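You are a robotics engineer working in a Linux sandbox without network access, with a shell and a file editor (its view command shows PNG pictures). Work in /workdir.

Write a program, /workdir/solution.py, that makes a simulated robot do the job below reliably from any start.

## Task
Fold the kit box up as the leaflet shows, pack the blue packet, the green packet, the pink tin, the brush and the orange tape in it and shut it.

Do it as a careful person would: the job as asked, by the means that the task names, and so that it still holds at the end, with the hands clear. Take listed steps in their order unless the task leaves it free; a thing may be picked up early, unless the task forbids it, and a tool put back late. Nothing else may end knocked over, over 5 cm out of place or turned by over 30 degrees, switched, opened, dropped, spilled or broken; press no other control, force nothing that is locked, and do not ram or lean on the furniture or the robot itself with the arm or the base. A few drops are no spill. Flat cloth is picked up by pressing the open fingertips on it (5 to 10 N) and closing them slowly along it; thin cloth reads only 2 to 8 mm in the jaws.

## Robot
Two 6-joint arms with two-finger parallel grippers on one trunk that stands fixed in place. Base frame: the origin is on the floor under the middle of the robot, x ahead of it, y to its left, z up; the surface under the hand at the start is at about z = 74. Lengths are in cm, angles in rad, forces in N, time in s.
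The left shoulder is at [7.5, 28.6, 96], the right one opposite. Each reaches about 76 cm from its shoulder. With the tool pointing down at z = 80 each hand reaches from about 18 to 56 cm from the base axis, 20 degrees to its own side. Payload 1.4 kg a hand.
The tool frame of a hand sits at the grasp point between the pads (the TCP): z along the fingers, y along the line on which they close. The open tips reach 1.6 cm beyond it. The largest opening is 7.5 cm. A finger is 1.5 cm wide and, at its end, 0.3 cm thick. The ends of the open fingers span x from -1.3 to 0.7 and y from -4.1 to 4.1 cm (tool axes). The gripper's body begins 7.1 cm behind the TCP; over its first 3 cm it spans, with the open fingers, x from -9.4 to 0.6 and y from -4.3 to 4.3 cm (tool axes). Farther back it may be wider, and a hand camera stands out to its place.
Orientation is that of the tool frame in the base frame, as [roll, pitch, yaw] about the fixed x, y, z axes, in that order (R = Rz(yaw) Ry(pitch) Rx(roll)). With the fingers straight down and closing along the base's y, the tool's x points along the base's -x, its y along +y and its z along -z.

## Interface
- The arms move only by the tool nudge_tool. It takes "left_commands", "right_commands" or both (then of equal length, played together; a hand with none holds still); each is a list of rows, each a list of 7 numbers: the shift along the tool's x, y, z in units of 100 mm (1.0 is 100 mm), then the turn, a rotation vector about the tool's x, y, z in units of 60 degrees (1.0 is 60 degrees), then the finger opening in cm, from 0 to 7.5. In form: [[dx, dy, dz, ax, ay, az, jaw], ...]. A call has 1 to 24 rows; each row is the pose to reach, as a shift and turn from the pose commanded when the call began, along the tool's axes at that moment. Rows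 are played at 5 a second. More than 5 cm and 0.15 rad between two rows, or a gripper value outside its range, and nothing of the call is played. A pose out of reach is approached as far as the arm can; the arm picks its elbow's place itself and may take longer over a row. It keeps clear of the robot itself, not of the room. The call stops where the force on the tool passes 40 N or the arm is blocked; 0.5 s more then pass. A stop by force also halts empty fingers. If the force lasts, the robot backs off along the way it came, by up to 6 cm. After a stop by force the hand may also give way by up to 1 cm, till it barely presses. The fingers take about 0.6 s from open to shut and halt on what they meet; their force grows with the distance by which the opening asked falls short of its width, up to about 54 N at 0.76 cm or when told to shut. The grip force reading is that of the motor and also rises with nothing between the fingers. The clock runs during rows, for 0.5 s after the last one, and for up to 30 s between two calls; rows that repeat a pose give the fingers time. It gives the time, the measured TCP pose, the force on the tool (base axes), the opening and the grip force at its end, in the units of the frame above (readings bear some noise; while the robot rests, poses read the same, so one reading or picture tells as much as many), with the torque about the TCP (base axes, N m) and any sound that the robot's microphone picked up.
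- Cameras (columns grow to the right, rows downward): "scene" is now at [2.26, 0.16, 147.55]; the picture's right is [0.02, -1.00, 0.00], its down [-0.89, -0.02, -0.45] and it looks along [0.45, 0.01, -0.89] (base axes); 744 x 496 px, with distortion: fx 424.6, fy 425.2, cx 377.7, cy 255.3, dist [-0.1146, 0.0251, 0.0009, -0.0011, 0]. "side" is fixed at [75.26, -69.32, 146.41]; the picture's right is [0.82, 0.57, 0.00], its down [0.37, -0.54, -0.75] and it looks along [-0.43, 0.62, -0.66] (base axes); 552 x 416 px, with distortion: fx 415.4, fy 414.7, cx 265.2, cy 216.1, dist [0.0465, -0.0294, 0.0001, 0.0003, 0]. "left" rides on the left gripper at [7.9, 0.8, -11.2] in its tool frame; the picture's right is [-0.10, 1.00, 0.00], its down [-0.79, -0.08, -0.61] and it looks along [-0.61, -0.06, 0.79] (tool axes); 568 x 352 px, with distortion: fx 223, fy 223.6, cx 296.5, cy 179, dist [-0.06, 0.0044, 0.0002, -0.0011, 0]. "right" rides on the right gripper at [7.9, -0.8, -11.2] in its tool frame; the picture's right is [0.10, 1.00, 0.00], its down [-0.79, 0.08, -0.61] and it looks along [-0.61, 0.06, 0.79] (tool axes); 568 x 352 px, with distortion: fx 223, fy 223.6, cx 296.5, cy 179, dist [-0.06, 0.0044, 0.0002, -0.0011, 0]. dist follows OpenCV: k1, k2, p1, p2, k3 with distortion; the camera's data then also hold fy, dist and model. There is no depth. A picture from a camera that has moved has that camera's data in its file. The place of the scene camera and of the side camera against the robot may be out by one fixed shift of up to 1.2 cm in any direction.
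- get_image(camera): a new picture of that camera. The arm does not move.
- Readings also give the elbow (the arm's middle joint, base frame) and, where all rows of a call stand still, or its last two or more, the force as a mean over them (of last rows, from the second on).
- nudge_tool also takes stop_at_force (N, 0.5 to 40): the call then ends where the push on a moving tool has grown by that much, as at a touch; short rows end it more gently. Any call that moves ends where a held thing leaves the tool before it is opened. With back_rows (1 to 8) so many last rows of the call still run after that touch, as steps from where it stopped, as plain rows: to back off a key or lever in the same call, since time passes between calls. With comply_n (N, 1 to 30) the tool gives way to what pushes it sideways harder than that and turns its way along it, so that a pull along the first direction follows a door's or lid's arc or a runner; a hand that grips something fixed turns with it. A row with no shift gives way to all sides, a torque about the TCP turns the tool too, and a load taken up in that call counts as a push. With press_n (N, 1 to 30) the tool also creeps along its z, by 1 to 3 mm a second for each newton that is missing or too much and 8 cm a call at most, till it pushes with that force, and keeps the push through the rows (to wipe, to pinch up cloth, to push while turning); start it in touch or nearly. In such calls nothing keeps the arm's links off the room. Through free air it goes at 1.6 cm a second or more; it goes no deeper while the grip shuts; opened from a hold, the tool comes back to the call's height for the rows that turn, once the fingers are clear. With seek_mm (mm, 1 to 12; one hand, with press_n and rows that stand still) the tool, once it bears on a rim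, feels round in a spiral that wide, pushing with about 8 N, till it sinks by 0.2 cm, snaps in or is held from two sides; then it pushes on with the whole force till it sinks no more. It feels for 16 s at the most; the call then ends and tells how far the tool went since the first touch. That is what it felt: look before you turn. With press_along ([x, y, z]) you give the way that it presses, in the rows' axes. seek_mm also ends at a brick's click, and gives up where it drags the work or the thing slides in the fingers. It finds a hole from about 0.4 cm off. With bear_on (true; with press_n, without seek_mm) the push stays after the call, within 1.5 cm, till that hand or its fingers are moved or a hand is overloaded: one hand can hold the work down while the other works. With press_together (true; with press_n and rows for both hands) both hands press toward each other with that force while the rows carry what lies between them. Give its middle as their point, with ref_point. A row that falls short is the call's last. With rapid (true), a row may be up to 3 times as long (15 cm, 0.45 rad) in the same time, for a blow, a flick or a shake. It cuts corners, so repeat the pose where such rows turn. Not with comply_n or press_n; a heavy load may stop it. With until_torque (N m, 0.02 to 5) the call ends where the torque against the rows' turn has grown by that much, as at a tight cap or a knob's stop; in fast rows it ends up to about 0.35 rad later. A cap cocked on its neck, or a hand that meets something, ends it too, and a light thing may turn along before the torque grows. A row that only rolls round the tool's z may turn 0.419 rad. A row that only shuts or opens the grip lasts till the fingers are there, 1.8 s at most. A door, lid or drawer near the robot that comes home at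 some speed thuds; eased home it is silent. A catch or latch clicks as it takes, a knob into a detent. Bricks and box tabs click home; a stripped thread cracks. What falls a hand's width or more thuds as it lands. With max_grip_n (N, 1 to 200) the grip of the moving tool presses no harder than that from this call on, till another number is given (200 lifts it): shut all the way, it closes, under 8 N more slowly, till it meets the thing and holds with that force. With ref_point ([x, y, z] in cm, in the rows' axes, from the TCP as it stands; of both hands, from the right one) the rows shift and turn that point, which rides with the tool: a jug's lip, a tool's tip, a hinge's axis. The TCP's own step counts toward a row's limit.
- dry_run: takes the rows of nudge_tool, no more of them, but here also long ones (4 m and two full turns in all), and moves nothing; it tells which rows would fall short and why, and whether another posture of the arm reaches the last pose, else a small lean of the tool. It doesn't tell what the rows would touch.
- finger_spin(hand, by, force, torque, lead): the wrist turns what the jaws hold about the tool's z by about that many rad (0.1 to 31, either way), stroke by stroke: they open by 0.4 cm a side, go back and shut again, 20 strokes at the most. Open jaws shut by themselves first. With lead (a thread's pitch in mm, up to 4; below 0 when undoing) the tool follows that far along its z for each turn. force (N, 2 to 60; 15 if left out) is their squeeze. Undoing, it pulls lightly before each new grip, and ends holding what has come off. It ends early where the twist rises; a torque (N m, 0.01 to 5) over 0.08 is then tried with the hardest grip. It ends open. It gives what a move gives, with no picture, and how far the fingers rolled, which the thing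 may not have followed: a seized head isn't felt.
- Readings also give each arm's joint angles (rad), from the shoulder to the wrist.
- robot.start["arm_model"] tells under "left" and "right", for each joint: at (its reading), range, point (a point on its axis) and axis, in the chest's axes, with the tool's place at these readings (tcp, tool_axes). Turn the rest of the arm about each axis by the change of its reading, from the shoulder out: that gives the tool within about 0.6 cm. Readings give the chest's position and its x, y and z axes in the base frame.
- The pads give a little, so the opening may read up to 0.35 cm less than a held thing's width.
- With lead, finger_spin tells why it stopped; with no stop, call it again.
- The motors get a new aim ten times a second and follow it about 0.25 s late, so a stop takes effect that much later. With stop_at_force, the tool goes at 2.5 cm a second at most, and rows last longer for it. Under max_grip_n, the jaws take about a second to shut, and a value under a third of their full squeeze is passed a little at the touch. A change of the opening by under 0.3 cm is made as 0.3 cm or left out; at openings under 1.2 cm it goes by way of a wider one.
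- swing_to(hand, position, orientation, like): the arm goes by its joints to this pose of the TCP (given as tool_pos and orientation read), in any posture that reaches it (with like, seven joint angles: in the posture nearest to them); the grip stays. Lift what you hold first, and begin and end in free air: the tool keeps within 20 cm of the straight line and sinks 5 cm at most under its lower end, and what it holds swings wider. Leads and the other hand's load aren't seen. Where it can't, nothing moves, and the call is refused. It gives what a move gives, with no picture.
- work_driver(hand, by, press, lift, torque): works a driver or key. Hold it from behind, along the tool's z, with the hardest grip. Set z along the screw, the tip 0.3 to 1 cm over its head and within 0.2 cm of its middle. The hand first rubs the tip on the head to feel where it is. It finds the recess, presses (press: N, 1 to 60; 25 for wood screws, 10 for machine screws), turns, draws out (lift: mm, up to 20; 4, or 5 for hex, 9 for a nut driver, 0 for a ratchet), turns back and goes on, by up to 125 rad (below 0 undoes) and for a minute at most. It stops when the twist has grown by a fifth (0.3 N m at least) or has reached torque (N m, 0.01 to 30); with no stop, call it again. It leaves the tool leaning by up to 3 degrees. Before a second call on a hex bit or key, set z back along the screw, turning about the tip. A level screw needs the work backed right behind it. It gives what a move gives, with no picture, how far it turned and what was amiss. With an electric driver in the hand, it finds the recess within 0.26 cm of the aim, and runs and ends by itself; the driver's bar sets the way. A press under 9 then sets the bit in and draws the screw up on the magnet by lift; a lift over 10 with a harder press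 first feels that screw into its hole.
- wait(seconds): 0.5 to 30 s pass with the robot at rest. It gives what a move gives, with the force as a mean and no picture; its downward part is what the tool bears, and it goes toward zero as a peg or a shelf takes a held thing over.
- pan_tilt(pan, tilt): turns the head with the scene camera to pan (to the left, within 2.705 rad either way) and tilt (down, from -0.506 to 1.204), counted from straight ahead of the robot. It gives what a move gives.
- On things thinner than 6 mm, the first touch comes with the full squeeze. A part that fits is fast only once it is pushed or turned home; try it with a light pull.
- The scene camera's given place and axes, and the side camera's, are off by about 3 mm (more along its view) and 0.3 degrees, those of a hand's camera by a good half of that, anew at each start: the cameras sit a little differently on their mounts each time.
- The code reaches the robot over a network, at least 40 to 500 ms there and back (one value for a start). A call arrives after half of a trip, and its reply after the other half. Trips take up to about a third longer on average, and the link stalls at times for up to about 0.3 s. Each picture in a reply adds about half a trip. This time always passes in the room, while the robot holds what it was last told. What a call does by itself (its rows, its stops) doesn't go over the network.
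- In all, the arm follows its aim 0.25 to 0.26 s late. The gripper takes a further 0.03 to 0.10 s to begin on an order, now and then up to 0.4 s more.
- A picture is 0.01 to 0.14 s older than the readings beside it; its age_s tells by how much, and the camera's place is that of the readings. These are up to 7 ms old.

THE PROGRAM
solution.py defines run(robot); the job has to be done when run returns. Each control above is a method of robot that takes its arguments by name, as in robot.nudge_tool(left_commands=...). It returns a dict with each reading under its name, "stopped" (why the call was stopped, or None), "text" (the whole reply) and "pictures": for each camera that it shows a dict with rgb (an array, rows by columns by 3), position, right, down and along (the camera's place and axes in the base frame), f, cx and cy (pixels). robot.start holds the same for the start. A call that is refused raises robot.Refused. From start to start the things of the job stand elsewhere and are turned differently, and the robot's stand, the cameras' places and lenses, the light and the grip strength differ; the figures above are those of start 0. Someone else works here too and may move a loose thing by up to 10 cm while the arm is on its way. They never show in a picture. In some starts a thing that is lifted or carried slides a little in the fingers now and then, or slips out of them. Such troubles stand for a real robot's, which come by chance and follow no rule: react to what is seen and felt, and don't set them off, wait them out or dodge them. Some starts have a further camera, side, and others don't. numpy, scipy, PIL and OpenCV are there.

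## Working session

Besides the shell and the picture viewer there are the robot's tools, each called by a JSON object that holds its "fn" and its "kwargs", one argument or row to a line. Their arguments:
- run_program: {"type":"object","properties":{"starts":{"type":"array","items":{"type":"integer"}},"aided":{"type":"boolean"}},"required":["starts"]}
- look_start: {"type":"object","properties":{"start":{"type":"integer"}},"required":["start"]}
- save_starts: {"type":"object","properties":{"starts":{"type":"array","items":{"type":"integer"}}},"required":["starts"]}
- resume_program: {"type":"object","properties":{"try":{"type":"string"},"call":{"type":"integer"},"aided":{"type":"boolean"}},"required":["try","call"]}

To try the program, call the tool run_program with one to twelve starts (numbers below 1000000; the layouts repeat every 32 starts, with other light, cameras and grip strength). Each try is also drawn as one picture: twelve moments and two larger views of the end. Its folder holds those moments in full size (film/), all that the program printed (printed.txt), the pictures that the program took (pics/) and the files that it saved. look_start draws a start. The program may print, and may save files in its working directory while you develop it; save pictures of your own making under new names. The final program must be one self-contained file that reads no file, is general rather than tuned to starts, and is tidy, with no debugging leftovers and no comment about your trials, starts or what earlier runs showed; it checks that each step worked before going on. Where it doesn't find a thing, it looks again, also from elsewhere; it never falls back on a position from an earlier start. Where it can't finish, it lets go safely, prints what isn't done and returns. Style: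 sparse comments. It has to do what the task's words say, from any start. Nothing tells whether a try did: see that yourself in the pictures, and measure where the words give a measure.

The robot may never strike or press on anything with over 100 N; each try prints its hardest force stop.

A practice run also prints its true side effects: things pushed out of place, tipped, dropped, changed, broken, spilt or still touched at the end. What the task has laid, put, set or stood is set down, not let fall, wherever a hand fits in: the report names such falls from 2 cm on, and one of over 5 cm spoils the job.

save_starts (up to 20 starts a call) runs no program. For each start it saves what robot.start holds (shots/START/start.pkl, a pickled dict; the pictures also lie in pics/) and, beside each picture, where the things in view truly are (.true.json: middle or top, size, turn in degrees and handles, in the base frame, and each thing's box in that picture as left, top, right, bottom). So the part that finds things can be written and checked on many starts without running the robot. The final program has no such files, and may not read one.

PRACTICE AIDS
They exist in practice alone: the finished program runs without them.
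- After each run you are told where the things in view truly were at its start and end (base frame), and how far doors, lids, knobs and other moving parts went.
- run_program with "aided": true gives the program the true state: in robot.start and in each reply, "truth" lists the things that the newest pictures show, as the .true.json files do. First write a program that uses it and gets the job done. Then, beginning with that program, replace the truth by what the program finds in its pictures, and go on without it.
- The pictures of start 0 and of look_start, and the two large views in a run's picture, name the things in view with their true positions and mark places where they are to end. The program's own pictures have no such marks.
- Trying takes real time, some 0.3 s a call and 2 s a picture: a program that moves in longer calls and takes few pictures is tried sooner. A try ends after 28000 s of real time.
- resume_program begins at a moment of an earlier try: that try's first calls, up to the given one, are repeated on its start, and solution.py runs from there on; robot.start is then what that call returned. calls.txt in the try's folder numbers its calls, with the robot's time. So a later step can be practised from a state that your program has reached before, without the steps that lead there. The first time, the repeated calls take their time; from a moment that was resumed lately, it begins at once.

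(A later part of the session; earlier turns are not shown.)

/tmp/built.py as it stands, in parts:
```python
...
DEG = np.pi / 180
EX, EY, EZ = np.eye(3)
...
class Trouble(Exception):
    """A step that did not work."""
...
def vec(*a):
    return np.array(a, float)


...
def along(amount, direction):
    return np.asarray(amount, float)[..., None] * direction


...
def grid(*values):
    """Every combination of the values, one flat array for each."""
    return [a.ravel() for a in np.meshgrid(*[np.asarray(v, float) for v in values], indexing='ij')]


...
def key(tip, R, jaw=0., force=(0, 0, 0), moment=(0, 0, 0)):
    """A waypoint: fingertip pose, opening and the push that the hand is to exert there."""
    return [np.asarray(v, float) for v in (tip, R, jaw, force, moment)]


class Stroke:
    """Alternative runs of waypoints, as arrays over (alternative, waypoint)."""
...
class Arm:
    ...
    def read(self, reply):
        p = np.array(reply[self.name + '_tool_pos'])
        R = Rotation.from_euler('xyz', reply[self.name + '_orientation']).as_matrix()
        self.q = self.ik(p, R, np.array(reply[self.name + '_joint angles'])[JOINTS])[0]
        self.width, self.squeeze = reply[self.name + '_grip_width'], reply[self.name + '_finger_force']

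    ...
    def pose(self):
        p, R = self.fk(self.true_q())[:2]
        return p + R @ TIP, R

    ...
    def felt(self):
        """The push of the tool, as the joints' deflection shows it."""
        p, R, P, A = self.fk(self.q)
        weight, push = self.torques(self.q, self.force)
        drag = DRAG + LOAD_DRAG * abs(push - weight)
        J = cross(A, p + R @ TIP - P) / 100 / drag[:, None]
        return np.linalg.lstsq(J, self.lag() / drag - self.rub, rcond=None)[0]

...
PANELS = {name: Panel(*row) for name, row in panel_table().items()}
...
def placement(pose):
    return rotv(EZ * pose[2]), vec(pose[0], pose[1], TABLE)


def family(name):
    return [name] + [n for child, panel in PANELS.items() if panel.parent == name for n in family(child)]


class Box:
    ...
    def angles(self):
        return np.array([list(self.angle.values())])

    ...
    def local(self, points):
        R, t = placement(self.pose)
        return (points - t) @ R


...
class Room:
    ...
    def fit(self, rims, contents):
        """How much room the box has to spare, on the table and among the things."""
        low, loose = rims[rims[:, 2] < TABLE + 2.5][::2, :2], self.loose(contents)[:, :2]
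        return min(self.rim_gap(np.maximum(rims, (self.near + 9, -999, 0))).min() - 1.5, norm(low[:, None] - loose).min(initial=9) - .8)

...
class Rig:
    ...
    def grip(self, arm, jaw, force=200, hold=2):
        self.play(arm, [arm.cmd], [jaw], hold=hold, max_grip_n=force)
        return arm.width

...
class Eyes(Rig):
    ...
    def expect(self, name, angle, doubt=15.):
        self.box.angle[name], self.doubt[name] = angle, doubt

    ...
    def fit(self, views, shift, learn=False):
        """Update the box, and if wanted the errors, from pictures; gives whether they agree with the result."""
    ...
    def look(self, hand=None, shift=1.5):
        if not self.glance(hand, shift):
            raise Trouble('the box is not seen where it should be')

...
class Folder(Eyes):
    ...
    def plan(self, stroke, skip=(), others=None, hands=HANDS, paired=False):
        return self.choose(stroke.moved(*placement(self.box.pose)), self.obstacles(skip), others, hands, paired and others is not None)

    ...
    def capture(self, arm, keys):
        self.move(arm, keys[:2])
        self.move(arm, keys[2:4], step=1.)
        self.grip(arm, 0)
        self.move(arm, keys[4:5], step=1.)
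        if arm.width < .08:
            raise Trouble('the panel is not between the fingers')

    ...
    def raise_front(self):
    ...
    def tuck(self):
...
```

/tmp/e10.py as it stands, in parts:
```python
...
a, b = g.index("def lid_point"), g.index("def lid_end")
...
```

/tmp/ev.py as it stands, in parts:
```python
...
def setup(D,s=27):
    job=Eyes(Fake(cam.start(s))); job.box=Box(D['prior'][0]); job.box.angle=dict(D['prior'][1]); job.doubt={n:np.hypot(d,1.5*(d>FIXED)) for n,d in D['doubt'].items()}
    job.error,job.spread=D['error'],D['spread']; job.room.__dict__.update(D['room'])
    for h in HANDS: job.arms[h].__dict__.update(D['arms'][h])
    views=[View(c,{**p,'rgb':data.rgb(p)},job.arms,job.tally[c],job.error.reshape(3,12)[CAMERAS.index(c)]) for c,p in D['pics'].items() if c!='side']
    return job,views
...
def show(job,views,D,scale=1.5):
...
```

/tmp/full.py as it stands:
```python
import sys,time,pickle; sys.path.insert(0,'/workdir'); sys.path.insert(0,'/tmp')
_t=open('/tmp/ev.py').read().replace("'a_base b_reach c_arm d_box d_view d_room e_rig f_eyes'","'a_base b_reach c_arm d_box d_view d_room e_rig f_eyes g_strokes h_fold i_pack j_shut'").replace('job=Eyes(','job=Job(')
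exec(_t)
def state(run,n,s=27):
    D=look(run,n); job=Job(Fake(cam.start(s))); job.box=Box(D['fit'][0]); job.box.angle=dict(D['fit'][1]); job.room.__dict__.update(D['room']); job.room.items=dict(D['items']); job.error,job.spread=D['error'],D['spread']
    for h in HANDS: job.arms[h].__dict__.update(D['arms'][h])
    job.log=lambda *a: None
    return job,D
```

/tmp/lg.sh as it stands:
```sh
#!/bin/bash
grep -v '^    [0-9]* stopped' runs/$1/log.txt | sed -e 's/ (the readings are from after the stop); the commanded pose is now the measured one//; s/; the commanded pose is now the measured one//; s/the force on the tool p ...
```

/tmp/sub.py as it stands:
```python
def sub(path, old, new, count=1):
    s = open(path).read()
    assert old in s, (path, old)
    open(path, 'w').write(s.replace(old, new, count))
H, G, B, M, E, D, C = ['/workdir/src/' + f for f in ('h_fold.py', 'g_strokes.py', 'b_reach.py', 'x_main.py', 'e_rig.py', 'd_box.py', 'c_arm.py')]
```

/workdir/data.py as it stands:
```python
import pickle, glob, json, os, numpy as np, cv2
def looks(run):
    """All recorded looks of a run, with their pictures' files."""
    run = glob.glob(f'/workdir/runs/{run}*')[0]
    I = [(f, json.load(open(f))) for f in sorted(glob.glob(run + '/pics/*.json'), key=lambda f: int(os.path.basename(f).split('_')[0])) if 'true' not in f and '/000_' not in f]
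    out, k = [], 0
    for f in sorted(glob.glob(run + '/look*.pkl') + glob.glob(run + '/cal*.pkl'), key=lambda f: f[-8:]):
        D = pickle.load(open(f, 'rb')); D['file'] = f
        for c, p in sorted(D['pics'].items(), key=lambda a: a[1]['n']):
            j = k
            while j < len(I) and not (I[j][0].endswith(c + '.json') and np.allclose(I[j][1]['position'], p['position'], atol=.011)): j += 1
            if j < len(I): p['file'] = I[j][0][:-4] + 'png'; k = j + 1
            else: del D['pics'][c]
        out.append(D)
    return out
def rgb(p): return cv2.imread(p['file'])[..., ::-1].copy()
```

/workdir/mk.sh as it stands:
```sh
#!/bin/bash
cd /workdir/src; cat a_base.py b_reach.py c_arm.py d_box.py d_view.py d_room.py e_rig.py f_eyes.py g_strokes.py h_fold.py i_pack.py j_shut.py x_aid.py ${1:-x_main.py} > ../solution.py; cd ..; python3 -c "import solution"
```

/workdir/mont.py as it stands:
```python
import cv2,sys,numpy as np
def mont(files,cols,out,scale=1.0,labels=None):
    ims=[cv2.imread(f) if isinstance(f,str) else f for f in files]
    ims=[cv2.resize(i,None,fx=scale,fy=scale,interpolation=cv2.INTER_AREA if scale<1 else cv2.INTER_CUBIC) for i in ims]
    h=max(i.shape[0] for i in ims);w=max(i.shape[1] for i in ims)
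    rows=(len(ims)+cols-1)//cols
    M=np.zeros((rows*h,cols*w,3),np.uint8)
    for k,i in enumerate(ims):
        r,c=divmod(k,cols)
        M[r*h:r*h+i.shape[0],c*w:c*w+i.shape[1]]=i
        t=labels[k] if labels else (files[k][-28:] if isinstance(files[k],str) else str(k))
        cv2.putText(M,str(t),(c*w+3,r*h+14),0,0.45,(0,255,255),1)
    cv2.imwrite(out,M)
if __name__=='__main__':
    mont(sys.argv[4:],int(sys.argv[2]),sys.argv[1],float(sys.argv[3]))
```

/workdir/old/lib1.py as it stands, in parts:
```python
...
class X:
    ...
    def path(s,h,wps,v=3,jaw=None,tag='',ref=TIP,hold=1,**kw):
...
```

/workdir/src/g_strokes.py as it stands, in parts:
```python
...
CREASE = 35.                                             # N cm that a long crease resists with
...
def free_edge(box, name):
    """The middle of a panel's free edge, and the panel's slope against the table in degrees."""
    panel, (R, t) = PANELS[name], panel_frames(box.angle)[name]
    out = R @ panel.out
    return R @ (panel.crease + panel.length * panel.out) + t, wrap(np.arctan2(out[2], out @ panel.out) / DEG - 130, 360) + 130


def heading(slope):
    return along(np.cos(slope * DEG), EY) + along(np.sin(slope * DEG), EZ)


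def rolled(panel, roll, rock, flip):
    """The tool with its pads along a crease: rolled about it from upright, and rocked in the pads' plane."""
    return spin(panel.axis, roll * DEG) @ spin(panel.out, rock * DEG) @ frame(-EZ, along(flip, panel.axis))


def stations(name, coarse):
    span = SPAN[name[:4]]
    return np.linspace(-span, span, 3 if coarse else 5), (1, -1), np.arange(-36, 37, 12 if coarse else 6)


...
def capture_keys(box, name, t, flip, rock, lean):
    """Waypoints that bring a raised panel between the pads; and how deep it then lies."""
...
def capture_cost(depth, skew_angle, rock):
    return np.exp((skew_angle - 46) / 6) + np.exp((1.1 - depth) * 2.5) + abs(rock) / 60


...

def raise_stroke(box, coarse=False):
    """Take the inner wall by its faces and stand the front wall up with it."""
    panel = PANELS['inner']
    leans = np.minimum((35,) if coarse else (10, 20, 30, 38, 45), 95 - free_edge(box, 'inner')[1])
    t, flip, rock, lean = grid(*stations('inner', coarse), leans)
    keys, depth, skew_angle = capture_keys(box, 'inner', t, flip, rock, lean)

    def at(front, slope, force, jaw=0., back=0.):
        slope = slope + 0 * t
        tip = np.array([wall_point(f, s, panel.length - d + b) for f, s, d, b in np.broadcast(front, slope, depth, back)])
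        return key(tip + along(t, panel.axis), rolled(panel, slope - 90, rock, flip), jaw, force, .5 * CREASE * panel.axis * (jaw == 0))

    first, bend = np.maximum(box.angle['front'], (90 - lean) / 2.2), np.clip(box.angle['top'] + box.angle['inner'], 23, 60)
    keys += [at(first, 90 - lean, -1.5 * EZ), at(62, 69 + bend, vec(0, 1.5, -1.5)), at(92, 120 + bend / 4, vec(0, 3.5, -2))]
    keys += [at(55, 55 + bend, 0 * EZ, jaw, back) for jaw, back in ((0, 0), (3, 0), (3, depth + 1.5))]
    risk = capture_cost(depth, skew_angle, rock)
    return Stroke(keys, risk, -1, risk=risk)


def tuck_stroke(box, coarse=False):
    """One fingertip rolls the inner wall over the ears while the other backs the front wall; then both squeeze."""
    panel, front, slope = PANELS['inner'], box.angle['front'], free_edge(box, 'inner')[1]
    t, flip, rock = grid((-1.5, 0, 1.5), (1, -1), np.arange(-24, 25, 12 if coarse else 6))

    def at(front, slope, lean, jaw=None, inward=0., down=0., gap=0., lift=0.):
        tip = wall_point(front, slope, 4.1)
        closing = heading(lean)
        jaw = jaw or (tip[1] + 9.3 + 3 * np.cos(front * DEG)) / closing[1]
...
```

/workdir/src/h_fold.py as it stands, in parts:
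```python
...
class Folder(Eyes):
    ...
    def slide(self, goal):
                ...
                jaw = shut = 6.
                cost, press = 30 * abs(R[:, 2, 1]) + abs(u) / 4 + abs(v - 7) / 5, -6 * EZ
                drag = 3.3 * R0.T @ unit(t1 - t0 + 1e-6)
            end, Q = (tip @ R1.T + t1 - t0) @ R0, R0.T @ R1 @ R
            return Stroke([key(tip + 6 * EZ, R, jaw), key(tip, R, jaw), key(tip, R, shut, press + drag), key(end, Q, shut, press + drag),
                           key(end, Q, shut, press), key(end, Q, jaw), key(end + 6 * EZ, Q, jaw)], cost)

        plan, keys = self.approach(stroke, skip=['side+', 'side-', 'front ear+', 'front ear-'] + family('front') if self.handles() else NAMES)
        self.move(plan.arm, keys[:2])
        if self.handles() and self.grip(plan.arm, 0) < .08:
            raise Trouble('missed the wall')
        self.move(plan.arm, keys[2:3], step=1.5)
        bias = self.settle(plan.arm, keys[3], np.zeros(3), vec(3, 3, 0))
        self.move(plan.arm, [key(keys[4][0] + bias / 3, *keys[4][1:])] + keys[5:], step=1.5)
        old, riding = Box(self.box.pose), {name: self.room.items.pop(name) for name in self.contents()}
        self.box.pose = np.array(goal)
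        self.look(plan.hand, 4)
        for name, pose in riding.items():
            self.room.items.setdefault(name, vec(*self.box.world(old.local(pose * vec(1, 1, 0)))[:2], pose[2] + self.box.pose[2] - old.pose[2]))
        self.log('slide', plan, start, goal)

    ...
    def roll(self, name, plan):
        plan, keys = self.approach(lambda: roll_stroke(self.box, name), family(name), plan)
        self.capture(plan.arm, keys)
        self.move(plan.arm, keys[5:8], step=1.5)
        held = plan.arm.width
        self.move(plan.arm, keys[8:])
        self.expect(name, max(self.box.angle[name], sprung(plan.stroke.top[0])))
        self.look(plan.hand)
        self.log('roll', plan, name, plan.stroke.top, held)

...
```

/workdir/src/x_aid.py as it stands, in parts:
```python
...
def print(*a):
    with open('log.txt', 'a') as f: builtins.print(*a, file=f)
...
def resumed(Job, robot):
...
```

```bash
cd /workdir; cat > /tmp/e.py <<'EOF'
import sys; sys.path.append('/tmp')
from sub import *
s=open(G).read()
a=s.index('def raise_stroke'); b=s.index('def tuck_stroke')
new='''def raise_stroke(box, coarse=False):
    """Slip the fingers down the inner wall and past its crease, bend the crease beyond it, and stand the front wall up."""
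    panel, lying = PANELS['front'], box.angle['front']
    leans = np.minimum((42,) if coarse else (38, 45, 52), 95 - free_edge(box, 'inner')[1])
    t, flip, rock, lean = grid(*stations('inner', coarse), leans)
    keys, depth, skew_angle = capture_keys(box, 'inner', t, flip, rock, lean)
    deep, slant = .25 + .65 * abs(np.sin(rock * DEG)), heading(90 + lean)

    def at(front, slope, force=0 * EZ, moment=0., jaw=0., reach=deep):
        tip = panel.crease + 5.05 * heading(180 - front) + along(reach, heading(180 - slope)) + along(t, panel.axis)
        return key(tip, rolled(panel, slope - 90 + 0 * t, rock, flip), jaw, force, moment * CREASE * panel.axis)

    keys += [at(lying, 90 - lean, jaw=1.6, reach=5.62 - depth), at(lying, 90 - lean, -2 * EZ, 0, 1., 2.4), at(0, 90 - lean, -2 * EZ - 5 * slant, 0, .9)]
    keys += [at(0, 90 - lean / 2, -6 * EZ, 1), at(0, 93, -6 * EZ, 1), at(30, 108, EY, .8), at(62, 120, 3.5 * EY, .4), at(92, 134, vec(0, 7, -2))]
    keys += [at(55, 100), at(55, 100, jaw=3.), at(55, 100, jaw=3., reach=7.5)]
    risk = capture_cost(depth, skew_angle, rock)
    return Stroke(keys, risk, -1, risk=risk)


'''
open(G,'w').write(s[:a]+new+s[b:])
sub(H,'''        self.capture(plan.arm, keys)
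        self.move(plan.arm, keys[5:7], step=1.5)
        self.move(plan.arm, keys[7:])
        self.expect('front', 43, 10)
        for name, angle in (('top', 16), ('inner', 7)):
            self.expect(name, np.clip(self.box.angle[name], angle, 35), 8)
''','''        self.move(plan.arm, keys[:2])
        self.move(plan.arm, keys[2:7], step=1.)
        if self.grip(plan.arm, 0) < .08:
            raise Trouble('the inner wall is not between the fingers')
        self.move(plan.arm, keys[7:12], step=1.5)
        self.move(plan.arm, keys[12:])
        for name, angle in (('front', 43), ('top', 42), ('inner', 3)):
            self.expect(name, angle, 8)
''')
EOF
python3 /tmp/e.py
cat > /tmp/p2.py <<'EOF'

class Trial(Dev, Job):
    verbose = False

    def tell(self, arm, what=''):
        T = self.robot.angles(); b = Box(self.robot.pose()); b.angle.update(T)
        tip, R = arm.pose(); R0 = placement(self.box.pose)[0]; Rl = R0.T @ R
        y = Rl[:, 1] * np.sign(Rl[1, 1]); p = self.box.local(tip)
        print(self.robot.n, what, 'f/t/i %.0f %.0f %.0f' % (T['front'], T['top'], T['inner']), 'tip', p[1:], 'slope %.0f' % (np.arctan2(-Rl[2, 2], Rl[1, 2]) / DEG), 'w %.2f sq %.0f' % (arm.width, arm.squeeze), 'F', (R0.T @ arm.felt())[1:], 'z', self.robot.T['kit box']['centre'][2])

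    def move(self, arm, keys, step=2., **options):
        if not self.verbose: return super().move(arm, keys, step, **options)
        for k in keys:
            super().move(arm, [k], step, **options); self.tell(arm)

    def held(self, *a):
        r = super().held(*a)
        self.verbose = self.box.angle['front'] < 30
        return r


def run(robot):
    job, at = resumed(Trial, robot)
    try:
        job.raise_front(); job.verbose = False; job.tuck()
    except Exception:
        import traceback; print(traceback.format_exc()[-300:])
EOF
./mk.sh /tmp/p2.py
```

```text
(no output)
```

{"fn": "resume_program", "kwargs": {
  "try": "074_start13",
  "call": 282,
  "aided": true
}}

```text
start 13: the program ran to its end; ended at 573 s after 53 calls; force stops 0; side effects: wj kit lid is still touched; picture: runs/076_start13/film.png
truly, at the start (base frame, cm): kit box middle [39.8, -2.5, 74.1], turned -17.0 degrees; blue packet middle [61.4, -26.0, 74.9], turned 58.0 degrees; kit box inside top [39.8, -2.3, 74.3], turned -17.0 degrees; green packet middle [34.3, -40.6, 74.9], turned -105.0 degrees; pink tin middle [43.5, -30.0, 74.8], turned 167.0 degrees; brush middle [37.7, 46.2, 74.9], turned 52.0 degrees; orange tape middle [55.7, 41.0, 74.9], turned 147.0 degrees; kit box left back ear middle [31.1, 12.4, 74.1], turned to 0.0 degrees (shut 90.0, open 0.0); kit box left lid wing middle [35.5, 23.2, 74.1], turned to 0.0 degrees (shut 90.0, open 0.0); kit box back wall middle [43.2, 8.7, 74.1], turned to -0.0 degrees (shut 90.0, open 0.0); kit box lid middle [46.6, 19.4, 74.1], turned to 0.0 degrees (shut 90.0, open 0.0); kit box left side middle [27.6, 1.3, 74.1], turned to 0.0 degrees (shut 90.0, open 0.0); kit box lid flap middle [49.8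, 29.7, 74.1], turned to 0.0 degrees (shut 90.0, open 0.0); kit box right lid wing middle [57.8, 16.2, 74.1], turned to 0.0 degrees (shut 90.0, open 0.0); kit box right back ear middle [55.4, 4.9, 74.1], turned to 0.0 degrees (shut 90.0, open 0.0); kit box right side middle [51.9, -6.3, 74.1], turned to 0.0 degrees (shut 90.0, open 0.0)
truly, at the end (base frame, cm): kit box middle [38.2, -4.4, 74.2], turned 1.0 degrees; blue packet middle [61.4, -26.0, 74.9], turned 58.0 degrees; kit box inside top [38.2, -4.2, 74.3], turned 1.0 degrees; green packet middle [34.3, -40.6, 74.9], turned -105.0 degrees; pink tin middle [43.5, -30.0, 74.8], turned 167.0 degrees; brush middle [37.7, 46.2, 74.9], turned 52.0 degrees; orange tape middle [55.7, 41.0, 74.9], turned 147.0 degrees; kit box wall top middle [38.4, -13.2, 79.3], turned to 84.2 degrees (shut 90.0, open 0.0); kit box inner wall middle [38.4, -12.9, 76.8], turned to 94.9 degrees (shut 90.0, open 0.0); kit box front wall middle [38.5, -13.6, 76.7], turned to 89.5 degrees (shut 90.0, open 0.0); kit box left lid wing middle [26.0, 18.6, 74.2], turned to 0.4 degrees (shut 90.0, open 0.0); kit box lid middle [37.7, 18.5, 74.1], turned to 0.2 degrees (shut 90.0, open 0.0); kit box back wall middle [38.0, 7.3, 74.2], turned to -0.2 degrees (shut 90.0, open 0.0); kit box left back ear middle [30.7, 4.4, 76.8], turned to 88.0 degrees (shut 90.0, open 0.0); kit box left front ear middle [31.2, -13.4, 76.8], turned to 89.6 degrees (shut 90.0, open 0.0); kit box right front ear middle [45.7, -13.1, 76.8], turned to 89.6 degrees (shut 90.0, open 0.0)
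truly, parts that move: kit box left back ear turns from 90 (shut) to 0 (open) degrees: 0 at the start, 0 to 88.1 on the way, 88 at the end; kit box left lid wing turns from 90 (shut) to 0 (open) degrees: 0 at the start, 0 to 0.4 on the way, 0.4 at the end; kit box back wall turns from 90 (shut) to 0 (open) degrees: -0 at the start, -0.3 to 7.2 on the way, -0.2 at the end; kit box lid turns from 90 (shut) to 0 (open) degrees: 0 at the start, 0 to 1.2 on the way, 0.2 at the end; kit box left side turns from 90 (shut) to 0 (open) degrees: 0 at the start, 0 to 82 on the way, 81.6 at the end; kit box lid flap turns from 90 (shut) to 0 (open) degrees: 0 at the start, 0 to 0 on the way, 0 at the end; kit box right lid wing turns from 90 (shut) to 0 (open) degrees: 0 at the start, 0 to 0.3 on the way, 0.3 at the end; kit box right back ear turns from 90 (shut) to 0 (open) degrees: 0 at the start, 0 to 84.2 on the way, 84.2 at the end
```

```bash
cd /workdir; /tmp/lg.sh 076_start13 | head -40
```

```text
resumed /workdir/ck/074_start13_ears.pkl
292 f/t/i 0 18 -1 tip [-21.7 4.4] slope 38 w 3.40 sq 0 F [0.2 -0.1] z 74.2
293 f/t/i 0 18 -1 tip [-18.4 1.2] slope 39 w 3.38 sq 0 F [2.8 -4.5] z 74.2
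294 f/t/i 0 18 -1 tip [-17.8 1.2] slope 40 w 3.38 sq 0 F [5.9 -5.7] z 74.2
295 f/t/i -0 17 0 tip [-17.9 0.4] slope 40 w 1.48 sq 0 F [1.9 -2.3] z 74.2
296 f/t/i 2 20 1 tip [-17.3 2.3] slope 39 w 1.50 sq 0 F [1.5 -0.5] z 74.6
297 f/t/i 2 22 3 tip [-16.5 0.9] slope 40 w 0.97 sq 1 F [0.8 -0.5] z 74.3
298 f/t/i 3 24 3 tip [-15.1 0.3] slope 39 w 0.93 sq 0 F [8 -6.9] z 74.2
300 f/t/i -0 51 13 tip [-14.8 0.3] slope 65 w 0.27 sq 23 F [0.2 -7.5] z 74.2
301 f/t/i -0 80 13 tip [-14.3 0.4] slope 93 w 0.27 sq 22 F [-1.1 -4.6] z 74.2
302 f/t/i 10 84 10 tip [-13.8 3 ] slope 109 w 0.27 sq 22 F [0.8 1.3] z 74.9
303 f/t/i 18 90 8 tip [-12.9 5.3] slope 123 w 0.25 sq 22 F [6.4 1.6] z 75.6
304 f/t/i 93 43 -2 tip [-8.3 5.2] slope 133 w 0.27 sq 23 F [6.1 -1.2] z 74.2
305 f/t/i 51 49 1 tip [-12.1 4.5] slope 101 w 0.27 sq 22 F [0.3 0.2] z 74.2
306 f/t/i 46 47 1 tip [-12 4.4] slope 100 w 2.96 sq 0 F [0.1 1.7] z 74.2
307 f/t/i 46 47 1 tip [-10.9 11.6] slope 100 w 2.96 sq 0 F [0.3 0.7] z 74.2
309 530s raise r m2.1 | [38 -4 1.] [-0.4 0.3 0 ] fro 32/46 top 61/47 inn 75/48 s+ 77~84 fe+ 79/77 be+ 83~84 s- 85~82 fe- 88/88 be- 88/88
318 546s tuck r m6.3 -0.25 [-0.1 -8.4 2 ] 1.9 60.1 | [38 -4 1.] [-0.3 0.4 0.2] fro 42/89 top 50/95 inn 53/160 fe+ 79/90
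319 548s rock r m6.3 1.43 | [38 -4 1.] [-0.3 0.3 0.2] top 50/77 inn 53/169 bac 0/3
320 551s rock r m6.3 0.84 | [38 -4 1.] [-0.3 0.3 0.2] top 50/71 inn 53/180
325 559s stroke r m6.3 9 0.91 [-0 -8.9 3 ] [0.5 1.2 -23.5] | [38 -4 1.] [-0.3 0.4 0.2] top 50/80 bac 0/-0
 326 heard: click, click
330 568s stroke r m6.3 12 0.93 [0.1 -8.9 1 ] [0 0.6 -17.8] | [38 -4 1.] [-0.3 0.4 0.2] top 50/85
335 572s tucked r m6.3 True True | [38 -4 1.] [-0.4 0.3 0.1] fro 90/90 top 77/84 inn 175/179 s+ 87~84 fe+ 86/90 s- 89~82
```

```bash
cd /workdir; cat /tmp/ev.py | head -60; cat src/d_view.py
```

```text
import sys,time,pickle; sys.path.insert(0,'/workdir')
src=''.join(open('/workdir/src/'+f+'.py').read() for f in 'a_base b_reach c_arm d_box d_view d_room e_rig f_eyes'.split())
open('/tmp/built.py','w').write(src); sys.path.insert(0,'/tmp')
from built import *
import data, cam
from mont import mont
np.set_printoptions(precision=2,suppress=True,linewidth=220)
class Fake:
    def __init__(s,start): s.start=start
def load(job,D,cams=None):
    for h in HANDS: job.arms[h].__dict__.update(D['arms'][h]); job.arms[h].offset=job.error.reshape(3,12)[CAMERAS.index(h)][:6].copy()
    return [View(c,{**p,'rgb':data.rgb(p)},job.arms,job.tally[c],job.error.reshape(3,12)[CAMERAS.index(c)]) for c,p in D['pics'].items() if c!='side' and (cams is None or c in cams)]
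def draw(job,view,rgb,scale=1.5,mask=True):
    im=rgb[...,::-1].copy()
    if mask: im[view.maps[...,3]<.5]=im[view.maps[...,3]<.5]*.6+np.array([60,0,0])
    im=cv2.resize(im,None,fx=scale,fy=scale,interpolation=cv2.INTER_CUBIC)
    o=Outline(view,job.box.pose,job.box.angles()); off,cl=o.offsets(2)
    for p,w,c,f in zip(view.pixels(o.point[0]),o.weight[0],cl,o.free[0]):
        if w>0 and abs(p).max()<2000: cv2.circle(im,(int((p[0]+.5)*scale),int((p[1]+.5)*scale)),1,((0,255,0) if f else (255,255,0)) if c>.3 else (0,0,255) if c<-.3 else (160,160,160),-1)
    return im
TRUE = {'front': 'front wall', 'top': 'wall top', 'inner': 'inner wall', 'back': 'back wall', 'lid': 'lid', 'flap': 'lid flap'}
for _t, _w in (('+', 'right'), ('-', 'left')):
    TRUE.update({'side' + _t: _w + ' side', 'front ear' + _t: _w + ' front ear', 'back ear' + _t: _w + ' back ear', 'wing' + _t: _w + ' lid wing'})
_L={}
def look(run,n):
    if run not in _L: _L[run]={int(D['file'][-8:-4]):D for D in data.looks(run)}
    return _L[run][n] if n else _L[run]
def setup(D,s=27):
    job=Eyes(Fake(cam.start(s))); job.box=Box(D['prior'][0]); job.box.angle=dict(D['prior'][1]); job.doubt={n:np.hypot(d,1.5*(d>FIXED)) for n,d in D['doubt'].items()}
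    job.error,job.spread=D['error'],D['spread']; job.room.__dict__.update(D['room'])
    for h in HANDS: job.arms[h].__dict__.update(D['arms'][h])
    views=[View(c,{**p,'rgb':data.rgb(p)},job.arms,job.tally[c],job.error.reshape(3,12)[CAMERAS.index(c)]) for c,p in D['pics'].items() if c!='side']
    return job,views
def true(D):
    T=D['T']; b=T['kit box']; return vec(*b['centre'][:2],b['yaw']*DEG),{n:T['kit box '+w]['now'] for n,w in TRUE.items() if 'kit box '+w in T}
def show(job,views,D,scale=1.5):
    ims=[]
    for v in views:
        im=draw(job,v,data.rgb(D['pics'][v.camera]),scale*(1.6 if v.camera=='scene' else 1))
        if v.camera=='scene':
            c=v.pixels(job.box.world(6*EY))*scale*1.6; w,h=round(568*scale),round(352*scale); x=int(np.clip(c[0]-w/2,0,im.shape[1]-w)); y=int(np.clip(c[1]-h/2,0,im.shape[0]-h)); im=im[y:y+h,x:x+w]
        ims.append(im)
    if len(ims)==1: ims.append(0*ims[0])
    return np.hstack(ims)

# ---------------------------------------------------------------- pictures

CAMERAS = ('scene', 'left', 'right')
TONES = np.array([(0, 0), (.17, -.27), (-.24, -.15)])    # grey, card, table, as log(red / green), log(blue / green)
SHROUD = np.vstack([BALLS + vec(0, 0, 0, .9, 0)] + [[0, .3 * s, 0, 2.1, .5 * s] for s in (1, -1)] + [[-4.4, 0, -8.6, 4.2, 0]])


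def smooth(image, width):
    return cv2.GaussianBlur(np.asarray(image, np.float32), (0, 0), width)


def pick(image, pixels):
    """The picture's values at an array of pixels; nil outside it."""
    flat = np.zeros((-(-pixels[..., 0].size // 2048) * 2048 or 2048, 2), np.float32)
    flat[:pixels[..., 0].size] = pixels.reshape(-1, 2)
    values = cv2.remap(image, flat.reshape(-1, 2048, 2), None, cv2.INTER_LINEAR).reshape(len(flat), -1)
    return values[:pixels[..., 0].size].reshape(pixels.shape[:-1] + image.shape[2:])


def search(score, crowd, jitter, random, rounds=7):
    """The parameters with the highest score, bred from a first crowd of guesses."""
    for k in range(rounds):
        scores = score(crowd)
        elite = crowd[np.argsort(-scores)[:12]]
        crowd = np.vstack([elite[:3], np.repeat(elite, 10, 0) + jitter * .65 ** k * random.normal(size=(10 * len(elite), len(elite[0])))])
    return elite[0], scores.max()


class View:
    """A picture as maps of brightness and of likeness to card and table, and where its camera was."""

    def __init__(self, camera, picture, arms, tally, error):
        self.camera, self.arm, self.dist = camera, arms.get(camera), np.array(picture['dist'], float)
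        self.K = np.array([[picture['f'], 0, picture['cx']], [0, picture['fy'], picture['cy']], [0, 0, 1]])
        R = Rotation.from_matrix(np.c_[picture['right'], picture['down'], picture['along']]).as_matrix()
        p, Q = self.arm.fk(self.arm.q)[:2] if self.arm else (np.zeros(3), np.eye(3))
        self.mount = Q.T @ R, Q.T @ (picture['position'] - p)
        self.q = self.arm and self.arm.true_q() - self.arm.offset
        self.place(error)

        logs = np.log(smooth(picture['rgb'], .7) + 4)
        tone, light = logs[..., ::2] - logs[..., 1:2], logs.mean(2)
        tally += np.histogram2d(*tone[::3, ::3][light[::3, ::3] > 3].T, 160, [(-.8, .8)] * 2)[0]
        density, shifts = np.log(smooth(tally / tally.sum(), 2) + 2e-5), np.array(grid(*[np.arange(-.25, .25, .005)] * 2)).T
        cast = shifts[pick(density, (shifts[:, None] + TONES)[..., ::-1] * 100 + 79.5).sum(1).argmax()]
        self.tone = (tone - cast).astype(np.float32)
        card, table = np.moveaxis(self.tone @ np.linalg.inv(TONES[1:]), -1, 0)
        grey = smooth(card + table, 1) < .5
        odd = smooth(np.maximum.reduce([-card, -table, card + table - 1.2]), 1) > .7
        self.robot = cv2.dilate((self.shrouded(arms.values(), light.shape) & grey).astype(np.uint8), np.ones((3, 3))) > 0
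        clear = cv2.erode((~self.robot & ~odd).astype(np.uint8), np.ones((3, 3)), borderValue=0)
        self.maps = np.dstack([card.clip(0, 1), table.clip(0, 1), light, clear]).astype(np.float32)

    def place(self, error):
        """Set the camera's pose, given the errors of the arm's six joints and of the mount."""
        p, R, P, A = self.arm.fk(self.q + error[:6]) if self.arm else (np.zeros(3), np.eye(3), 0, np.zeros((6, 3)))
        self.R, self.C = R @ rotv(error[9:]) @ self.mount[0], p + R @ (self.mount[1] + error[6:9])
        self.twists = np.c_[np.r_[cross(A, self.C - P).T, A.T], np.kron(np.eye(2), R)]

    def pixels(self, points):
        x, y, z = np.moveaxis((points - self.C) @ self.R, -1, 0)
        x, y, (k1, k2, p1, p2, k3) = x / z.clip(.5), y / z.clip(.5), self.dist
        r = np.minimum(x * x + y * y, 3.5)
        g = 1 + r * (k1 + r * (k2 + r * k3)) + 9 * (z < 1)
        bent = np.stack([x * g + 2 * p1 * x * y + p2 * (r + 2 * x * x), y * g + p1 * (r + 2 * y * y) + 2 * p2 * x * y], -1)
        return bent * self.K[[0, 1], [0, 1]] + self.K[:2, 2]

    def shrouded(self, arms, shape):
        """The pixels that may show the robot."""
        balls = [np.linspace((11, -35, 87, 6.5), (11, 35, 87, 6.5), 19)]
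        for arm in arms:
            tip, R = arm.pose()
            balls.append(np.c_[on_hand(SHROUD, tip, R, arm.width), SHROUD[:, 3]])
            joints = np.vstack([tip + R @ vec(-4.4, 0, -18), posture(arm.side, tip, R)[2], vec(6, 30 * arm.side, 96)])
            if arm is not self.arm:
                balls.append(np.pad(np.linspace(joints[:-1], joints[1:], 5).reshape(-1, 3), ((0, 0), (0, 1)), constant_values=7.))
        balls = np.vstack(balls)
        middle, radius = (balls[:, :3] - self.C) @ self.R, balls[:, 3]
        spare = np.sqrt(np.maximum(dot(middle, middle) - radius ** 2, 0))
        row, column = grid(range(2, shape[0], 4), range(2, shape[1], 4))
        rays = unit(np.c_[cv2.undistortPoints(np.c_[column, row][:, None], self.K, self.dist)[:, 0], np.ones(len(row))])
        hit = ((rays @ middle.T > spare) & (spare > 2)).any(1).reshape(len(range(2, shape[0], 4)), -1)
        return cv2.resize(hit.astype(np.uint8), shape[::-1]) > 0

    def likeness(self, points, kind):
        """From -1 to 1, how much these points look like card (0) or table (1); nil where they are hidden."""
        values = pick(self.maps, self.pixels(points))
        return (2 * values[..., kind] - 1) * values[..., 3]


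def outline_samples():
    """Points on the panels' edges: panel, place, outward direction, whether it is a crease."""
    rows = []
    for i, (name, panel) in enumerate(PANELS.items()):
        hinged = [p for n, p in PANELS.items() if p.parent and name in (n, p.parent)]
        for a, b in zip(panel.corners, np.roll(panel.corners, -1, 0)):
            for share in np.linspace(0, 1, 2 * int(norm(b - a) / .75) + 1)[1::2]:
                p = a + (b - a) * share
                if not (name == 'inner' and p[1] < -19.8 and 3.6 < abs(p[0]) < 7.8):
                    rows.append((i, p, cross(unit(b - a), EZ), any(abs((p - h.crease) @ h.out) < .01 and np.ptp((h.corners - p) @ h.axis)
                                                                   >= 2 * abs(((h.corners - p) @ h.axis)).max() - np.ptp(h.corners @ h.axis)
                                                                   for h in hinged)))
    return [np.array(column) for column in zip(*rows)]


NAMES = list(PANELS)
OWNER, SPOT, OUTWARD, HINGED = outline_samples()
KIN = np.array([[other in family(name) for other in NAMES] for name in NAMES])
FENCES = np.array([np.resize([np.r_[n[:2], -n @ a] for a, b in zip(p.corners, np.roll(p.corners, -1, 0))
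                              for n in [cross(unit(b - a), EZ)]], (6, 3)).T for p in PANELS.values()], np.float32)


def stacked_frames(pose, angles):
    """All panels' motions into the base frame, for an array of sets of angles."""
    frames, (Q, s) = panel_frames(dict(zip(NAMES, angles.T))), placement(pose)
    R = np.stack([np.broadcast_to(R, (len(angles), 3, 3)) for R, t in frames.values()], 1)
    t = np.stack([np.broadcast_to(t, (len(angles), 3)) for R, t in frames.values()], 1)
    return Q @ R, t @ Q.T + s


def first_hit(R, t, origin, points):
    """At what share of the way to each point its ray first meets a panel; infinite if it meets none."""
    start = ((origin - t)[..., None, :] @ R).astype(np.float32)
    ray = (points - origin)[:, None].astype(np.float32) @ R.astype(np.float32)
    share = (CARD / 2 - start[..., 2]) / (ray[..., 2] + 1e-9)
    where = start + share[..., None] * ray
    where[..., 2] = 1
    return np.where(((where @ FENCES).max(-1) < 0) & (share > 0), share, np.inf).min(1)


class Outline:
    """The box's edges as a view would show them, for an array of sets of angles."""

    def __init__(self, view, pose, angles, chosen=slice(None)):
        frames, hinged = stacked_frames(pose, angles), HINGED[chosen]
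        R, t = (a[:, OWNER[chosen]] for a in frames)
        point, out, face = turned(R, SPOT[chosen]) + t, turned(R, OUTWARD[chosen]), R[..., 2]
        face = along(-np.sign(dot(face, point - view.C)) * np.where((dot(out, point - view.C) < 0) & ~hinged, -1, 1), face)
        self.view, self.point = view, point + CARD / 2 * face
        ray = self.point - view.C
        across = cross(unit(ray), cross(out, face))
        self.normal = along(np.sign(dot(across, out + face)), unit(across + 1e-9))
        self.scale = np.maximum(ray @ view.R[:, 2], .5 * norm(ray)) / view.K[0, 0]
        hit = first_hit(*frames, view.C, self.point + along(.32 + self.scale, self.normal))
        self.free, self.hinged = np.isinf(hit), hinged
        self.weight = ((hit - 1) * norm(ray) > -.7) * np.minimum(1, 1.3 * norm(across)) * (self.free | ~hinged | (abs(face[..., 2]) > .95))

    def evidence(self, reach):
        """For each edge point and each offset of up to so many pixels: log odds of the edge lying there."""
        first = self.view.pixels(self.point)
        step = self.view.pixels(self.point + along(self.scale, self.normal)) - first
        profile = pick(self.view.maps, first[..., None, :] + np.arange(-reach - 3., reach + 4)[:, None] * step[..., None, :])

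        def at(kind, *offsets):
            return np.mean([profile[..., 3 + k:2 * reach + 4 + k, kind] for k in offsets], 0)

        inside, outside = at(0, -3, -2, -1), at(0, 1, 2, 3)
        contour = 3.5 * (inside - outside) - 1.3
        contrast = np.maximum(abs(at(2, -1, -2) - at(2, 1, 2)), 1.5 * (np.minimum(at(2, -3), at(2, 1, 2)) - at(2, -1)))
        groove = np.minimum(at(2, -3), at(2, 3)) - at(2, 0)
        within = np.where(self.hinged[:, None], groove.clip(0, .12) * 8 - .15, 1.8 * np.tanh(4 * contrast) - .4)
        within -= 2 * (np.minimum(inside, at(0, 2, 3)) < .4)
        return np.where(self.free[..., None], contour, within).clip(-1.5) * at(3, -3, 0, 3) ** 4 * self.weight[..., None]

    def support(self, reach):
        return (self.evidence(reach) - .4 * np.linspace(-1, 1, 2 * reach + 1) ** 2 * self.weight[..., None]).max(-1).sum(-1)

    def offsets(self, reach):
        """How far out each edge is seen, in cm, and how clearly."""
        evidence = self.evidence(reach)[0]
        i = (evidence - .7 * np.linspace(-1, 1, 2 * reach + 1) ** 2).argmax(1).clip(1, 2 * reach - 1)
        a, b, c = (evidence[np.arange(len(i)), i + k] for k in (-1, 0, 1))
        return (i - reach + np.clip((a - c) / np.minimum(2 * (a - 2 * b + c), -1e-6), -.7, .7)) * self.scale[0], b
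```

```bash
cd /workdir; cat /tmp/data.py | head -30; cat > /tmp/t.py <<'EOF'
exec(open('/tmp/full.py').read())
D=look('076_start13',309)
ims=[]
for d in ((8,8,8),(5,4,3)):
    job,views=setup(D,13)
    job.doubt.update(zip(('front','top','inner'),d))
    job.fit(views,1.5); print({n:round(job.box.angle[n]) for n in family('front')}, job.share)
    ims.append(show(job,views,D,1.3))
cv2.imwrite('v/a.png',np.vstack(ims))
EOF
python3 /tmp/t.py
```

```text
{'front': 32, 'top': 62, 'inner': 13} 0.9166666666666666
{'front': 46, 'top': 44, 'inner': 4} 0.9479768786127167cat: /tmp/data.py: No such file or directory
```

View /workdir/v/a.png

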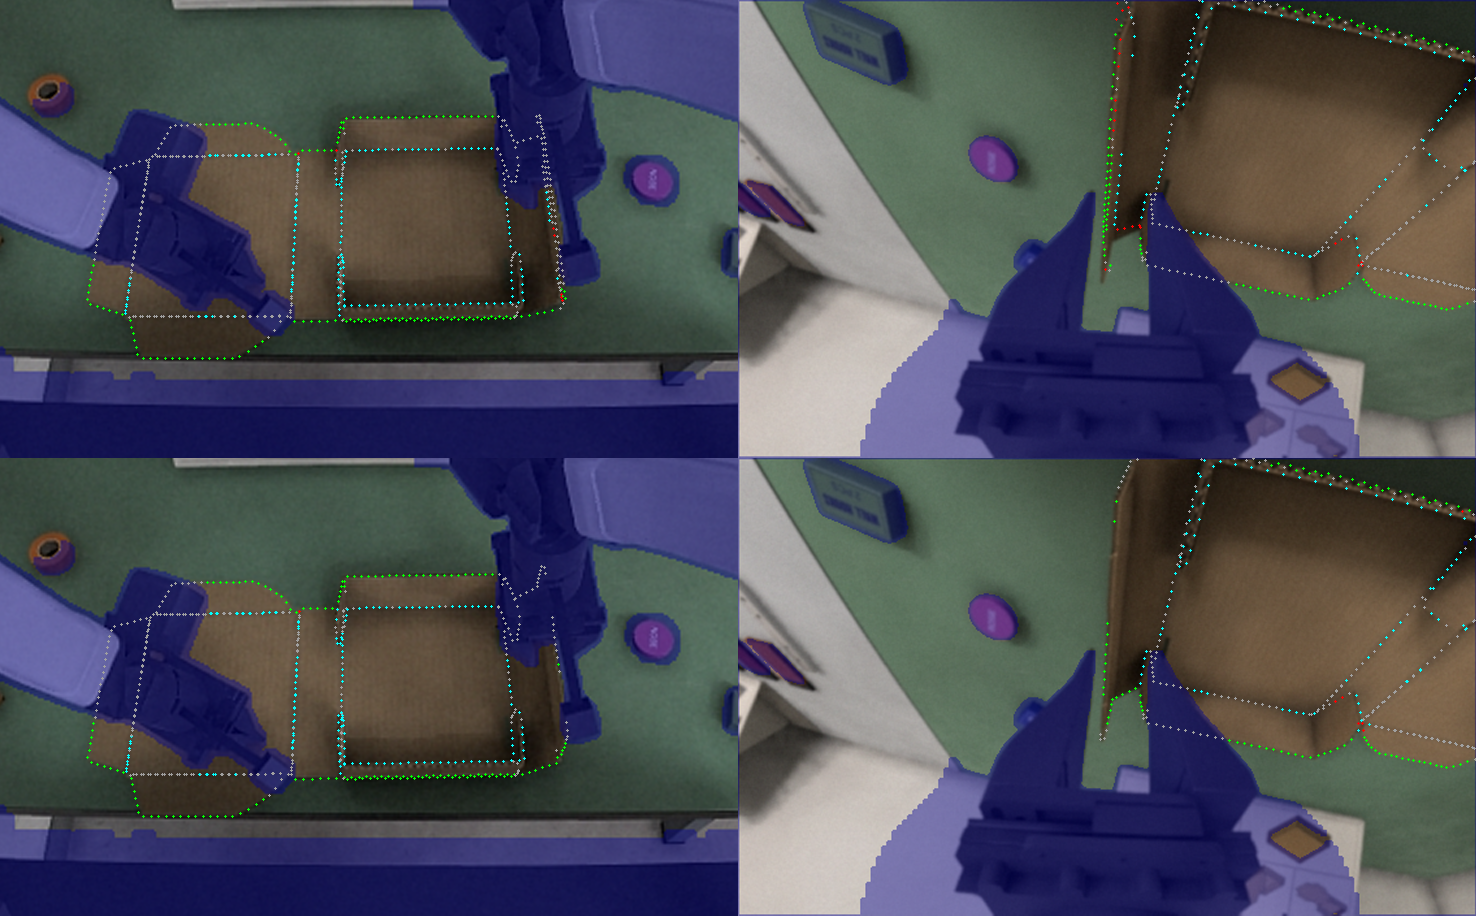

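```bash
cd /workdir; python3 - <<'EOF'
import sys; sys.path.append('/tmp')
from sub import *
sub(H,'''        for name, angle in (('front', 43), ('top', 42), ('inner', 3)):
            self.expect(name, angle, 8)
''','''        for name, angle, doubt in (('front', 45, 5), ('top', 46, 4), ('inner', 2, 3)):
            self.expect(name, angle, doubt)
''')
EOF
/tmp/lg.sh 074_start14 | head -24; grep -n "" runs/074_start14/forces.txt | head -24 | cut -c1-200
```

```text
42 72s cal None [35 106.2 -56.8 60.5] [78.7 7.2 -7.1] {'blue ': 0.7, 'green': 0.6, 'pink ': 1.1, 'orang': 0.9, 'brush': 1.1} | [48 -6 6.] [-0.7 0.5 0 ] 
checkpoint cal call 43
56 100s slide l m3.2 [47.7 -5.5 0.1] [49.7 -5.5 0.1] | [49 -5 6.] [-0.7 0.5 1 ] 
folding the side-: the right arm stopped in row 10 (right hand): the held thing left the tool
71 133s review None | [49 -5 6.] [-0.6 0.5 0.8] s- 2/6
folding the side-: the right arm stopped in row 4 (right hand): the held thing left the tool
86 165s review None | [49 -5 5.] [-0.6 0.5 0.4] s- 16/18
folding the side-: the right arm stopped in row 3 (right hand): 40 N
99 192s review None | [48 -5 5.] [-0.6 0.4 0.9] 
111 213s slide l m2.7 [48.3 -5.5 0.1] [50.3 -5.5 0.1] | [50 -5 5.] [-0.6 0.6 0.7] 
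123 237s pinch l m1.1 side- [26.] [4.6 23.4 3.1 23.3] | [50 -5 5.] [-0.6 0.5 0.1] s- 27/30
134 259s roll l m1.9 side- [120.] 0.21 | [51 -5 5.] [-0.7 0.4 0.2] s- 61/61
146 286s slide r m5.0 [50.7 -4.8 0.1] [44.7 -4.8 0.5] | [45 -5 29.] [-0.6 0.5 0.6] 
159 316s pinch l m0.8 side+ [42.] [4.7 11.1 3.6 0.1] | [44 -5 29.] [-0.6 0.5 0.8] 
folding the side+: the left arm stopped in row 3 (left hand): the arm was blocked (hand on something outside)
172 341s review None | [44 -5 29.] [-0.6 0.4 0 ] 
folding the side+: the left arm stopped in row 3 (left hand): the arm was blocked (hand on something outside)
 180 left hand out of reach, approached as far as the arm can: row 1 (row 1: the arm can't take that pose from this posture; short by 0.0 cm and 0.07 rad)
187 373s review None | [44 -6 29.] [-0.6 0.5 0.9] 
199 397s pinch l m0.8 side+ [42.] [4.6 7.8 3.7 0 ] | [43 -6 29.] [-0.7 0.5 0.3] 
211 418s pinch l m0.2 side+ [42.] [4.6 7.4 3.6 0.1] | [43 -6 29.] [-0.6 0.4 0.3] 
223 440s pinch l m0.6 side+ [37.] [4.8 4.7 3.7 0 ] | [43 -6 30.] [-0.6 0.5 0.8] 
folding the side+: the left arm stopped in row 5 (left hand): 40 N
237 466s review None | [42 -6 30.] [-0.6 0.4 0.7] 
1:62 r plan [  0.   0. -20.] read [-0.8  0.4 20.2] felt [ -0.5  -0.2 -19.7] q [0.4 0.5 2.2 0.4 1.6 1.9] tip [ 36.7 -13.7  73.8] z [ 0. -0. -1.] w 6.7 
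2:63 r plan [  2.    0.2 -20. ] read [-5.2  0.6 21.5] felt [  1.9   0.  -19.9] q [0.4 0.5 2.1 0.4 1.6 1.9] tip [ 37.  -13.7  73.9] z [ 0.1 -0.  -1. ] w 4.8 
3:76 r plan [  0.   0. -20.] read [-1.  -0.5 19.2] felt [ -0.5  -1.  -19.2] q [ 0.6  0.6  2.   0.5  1.6 -1. ] tip [ 36.6 -13.3  73.9] z [ 0.1  0.  -1. ] w 6.7 
4:77 r plan [  2.    0.2 -20. ] read [-4.3  1.3 18.7] felt [  2.4  -0.6 -20.4] q [ 0.6  0.6  2.   0.5  1.6 -1. ] tip [ 36.4 -13.3  73.9] z [ 0.  0. -1.] w 4.8 
5:78 r plan [  0.    0.  -16.7] read [-2.2 -0.6 16.1] felt [ -2.1  -0.6 -16.4] q [ 0.5  1.   1.2  1.3  1.4 -1.2] tip [ 36.5 -13.5  75.3] z [-0.5 -0.  -0.9] w 4.2 
6:91 r plan [  0.   0. -20.] read [-1.  -0.7 18. ] felt [ -0.9  -0.1 -19.1] q [ 0.6  0.5  2.1  0.3  1.3 -1. ] tip [35.8 -9.3 74.1] z [ 0.   0.3 -0.9] w 6.6 
7:116 l plan [  0.   0. -20.] read [ 3.5  0.2 19. ] felt [ -0.5  -1.  -19. ] q [ 0.8  0.8  1.7  0.5  1.4 -0.7] tip [36.4 -0.3 74. ] z [ 0.1 -0.2 -1. ] w 6.5 
8:117 l plan [  2.    0.2 -20. ] read [-3.8 -0.8 18.7] felt [  2.1  -1.1 -19.9] q [ 0.8  0.8  1.7  0.5  1.4 -0.7] tip [36.4 -0.1 74. ] z [ 0.1 -0.2 -1. ] w 4.6 
9:118 l plan [  0.    0.  -16.7] read [-2.7  0.8 16.6] felt [ -2.   -1.3 -16.7] q [ 0.7  1.2  0.9  1.3  1.1 -0.9] tip [36.8  0.1 75.7] z [-0.4 -0.2 -0.9] w 3.1 
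10:152 l plan [  0.   0. -20.] read [-1.1 -2.7 20.9] felt [  2.    0.3 -17.6] q [ 0.4  1.1  1.   0.8  1.3 -0.6] tip [52.9  6.4 73.6] z [ 0.1 -0.3 -1. ] w 6.7 
11:153 l plan [ -1.8  -1.  -20. ] read [ 3.1 -0.4 18.3] felt [ -0.8  -1.1 -17.1] q [ 0.4  1.1  1.   0.8  1.3 -0.6] tip [52.9  6.2 73.6] z [ 0.1 -0.3 -0.9] w 4.7 
12:154 l plan [  0.    0.  -11.6] read [ 0.9 -0.1  8.5] felt [-1.1  0.8 -7. ] q [ 0.7  0.8  1.7 -0.1  2.  -0.7] tip [52.   5.9 75.4] z [ 0.7  0.  -0.7] w 3.6 
13:164 l plan [  0.   0. -20.] read [-0.2 -1.7 20.1] felt [  1.7  -0.2 -18.5] q [ 0.4  1.1  1.2  0.5  1.2 -0.6] tip [54.   3.7 73.7] z [ 0.2 -0.4 -0.9] w 6.8 
14:177 l plan [  0.   0. -20.] read [-0.1 -2.7 19.9] felt [  1.9   0.6 -18.1] q [ 0.5  1.2  0.9  0.6  1.2 -0.5] tip [55.1  0.  73.7] z [ 0.2 -0.4 -0.9] w 6.7 
15:192 l plan [  0.   0. -20.] read [-2.2 -2.  18.7] felt [  2.1   1.  -17.8] q [ 0.4  1.   1.3  0.5  1.3 -0.6] tip [51.2  5.8 73.8] z [ 0.1 -0.4 -0.9] w 6.7 
16:193 l plan [ -1.8  -1.  -20. ] read [ 2.5 -0.2 15.4] felt [ -0.6  -0.7 -17.6] q [ 0.4  1.   1.3  0.5  1.2 -0.6] tip [51.3  5.8 73.8] z [ 0.1 -0.4 -0.9] w 4.6 
17:194 l plan [  0.    0.  -11.6] read [ 0.8 -1.3  7.9] felt [-0.3  1.2 -8.1] q [ 0.7  0.8  1.9 -0.3  2.  -0.7] tip [50.5  5.4 75.6] z [ 0.7 -0.1 -0.7] w 3.7 
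18:204 l plan [  0.   0. -20.] read [-2.9 -0.8 20.2] felt [  2.   -0.5 -17.3] q [ 0.5  1.2  0.9  0.9  1.4 -0.6] tip [50.9  6.3 73.6] z [ 0.1 -0.2 -1. ] w 6.8 
19:205 l plan [ -1.7  -1.  -20. ] read [ 4.4  0.2 20.1] felt [ -0.8  -1.6 -17.5] q [ 0.5  1.2  0.9  0.9  1.4 -0.6] tip [50.9  5.9 73.6] z [ 0.1 -0.2 -1. ] w 4.6 
20:206 l plan [  0.    0.  -11.6] read [ 2.7 -0.3  7.2] felt [-0.7  0.2 -7.3] q [ 0.8  0.9  1.6  0.1  2.1 -0.5] tip [50.2  5.6 75.4] z [ 0.7  0.1 -0.7] w 3.6 
21:216 l plan [  0.   0. -20.] read [ 0.4 -1.5 20.1] felt [  1.8  -0.1 -18.6] q [ 0.5  1.1  1.   0.5  1.3 -0.5] tip [54.1 -0.1 73.8] z [ 0.2 -0.4 -0.9] w 6.7 
22:217 l plan [ -1.7  -1.  -20. ] read [ 4.  -0.4 18.2] felt [ -0.6  -1.1 -18. ] q [ 0.5  1.1  1.   0.5  1.2 -0.5] tip [53.7 -0.3 73.6] z [ 0.2 -0.4 -0.9] w 4.8 
23:218 l plan [  0.    0.  -13.2] read [ 2.2 -1.6  8.9] felt [-0.   1.  -9.9] q [ 0.7  0.9  1.6 -0.2  1.9 -0.7] tip [53.1 -0.7 75.4] z [ 0.7 -0.2 -0.7] w 3.7 
24:228 l plan [  0.   0. -20.] read [ 0.2 -1.7 19.9] felt [  1.4  -0.6 -17.7] q [ 0.5  1.2  0.9  0.8  1.4 -0.5] tip [52.5  3.3 73.7] z [ 0.1 -0.3 -1. ] w 6.7 
```

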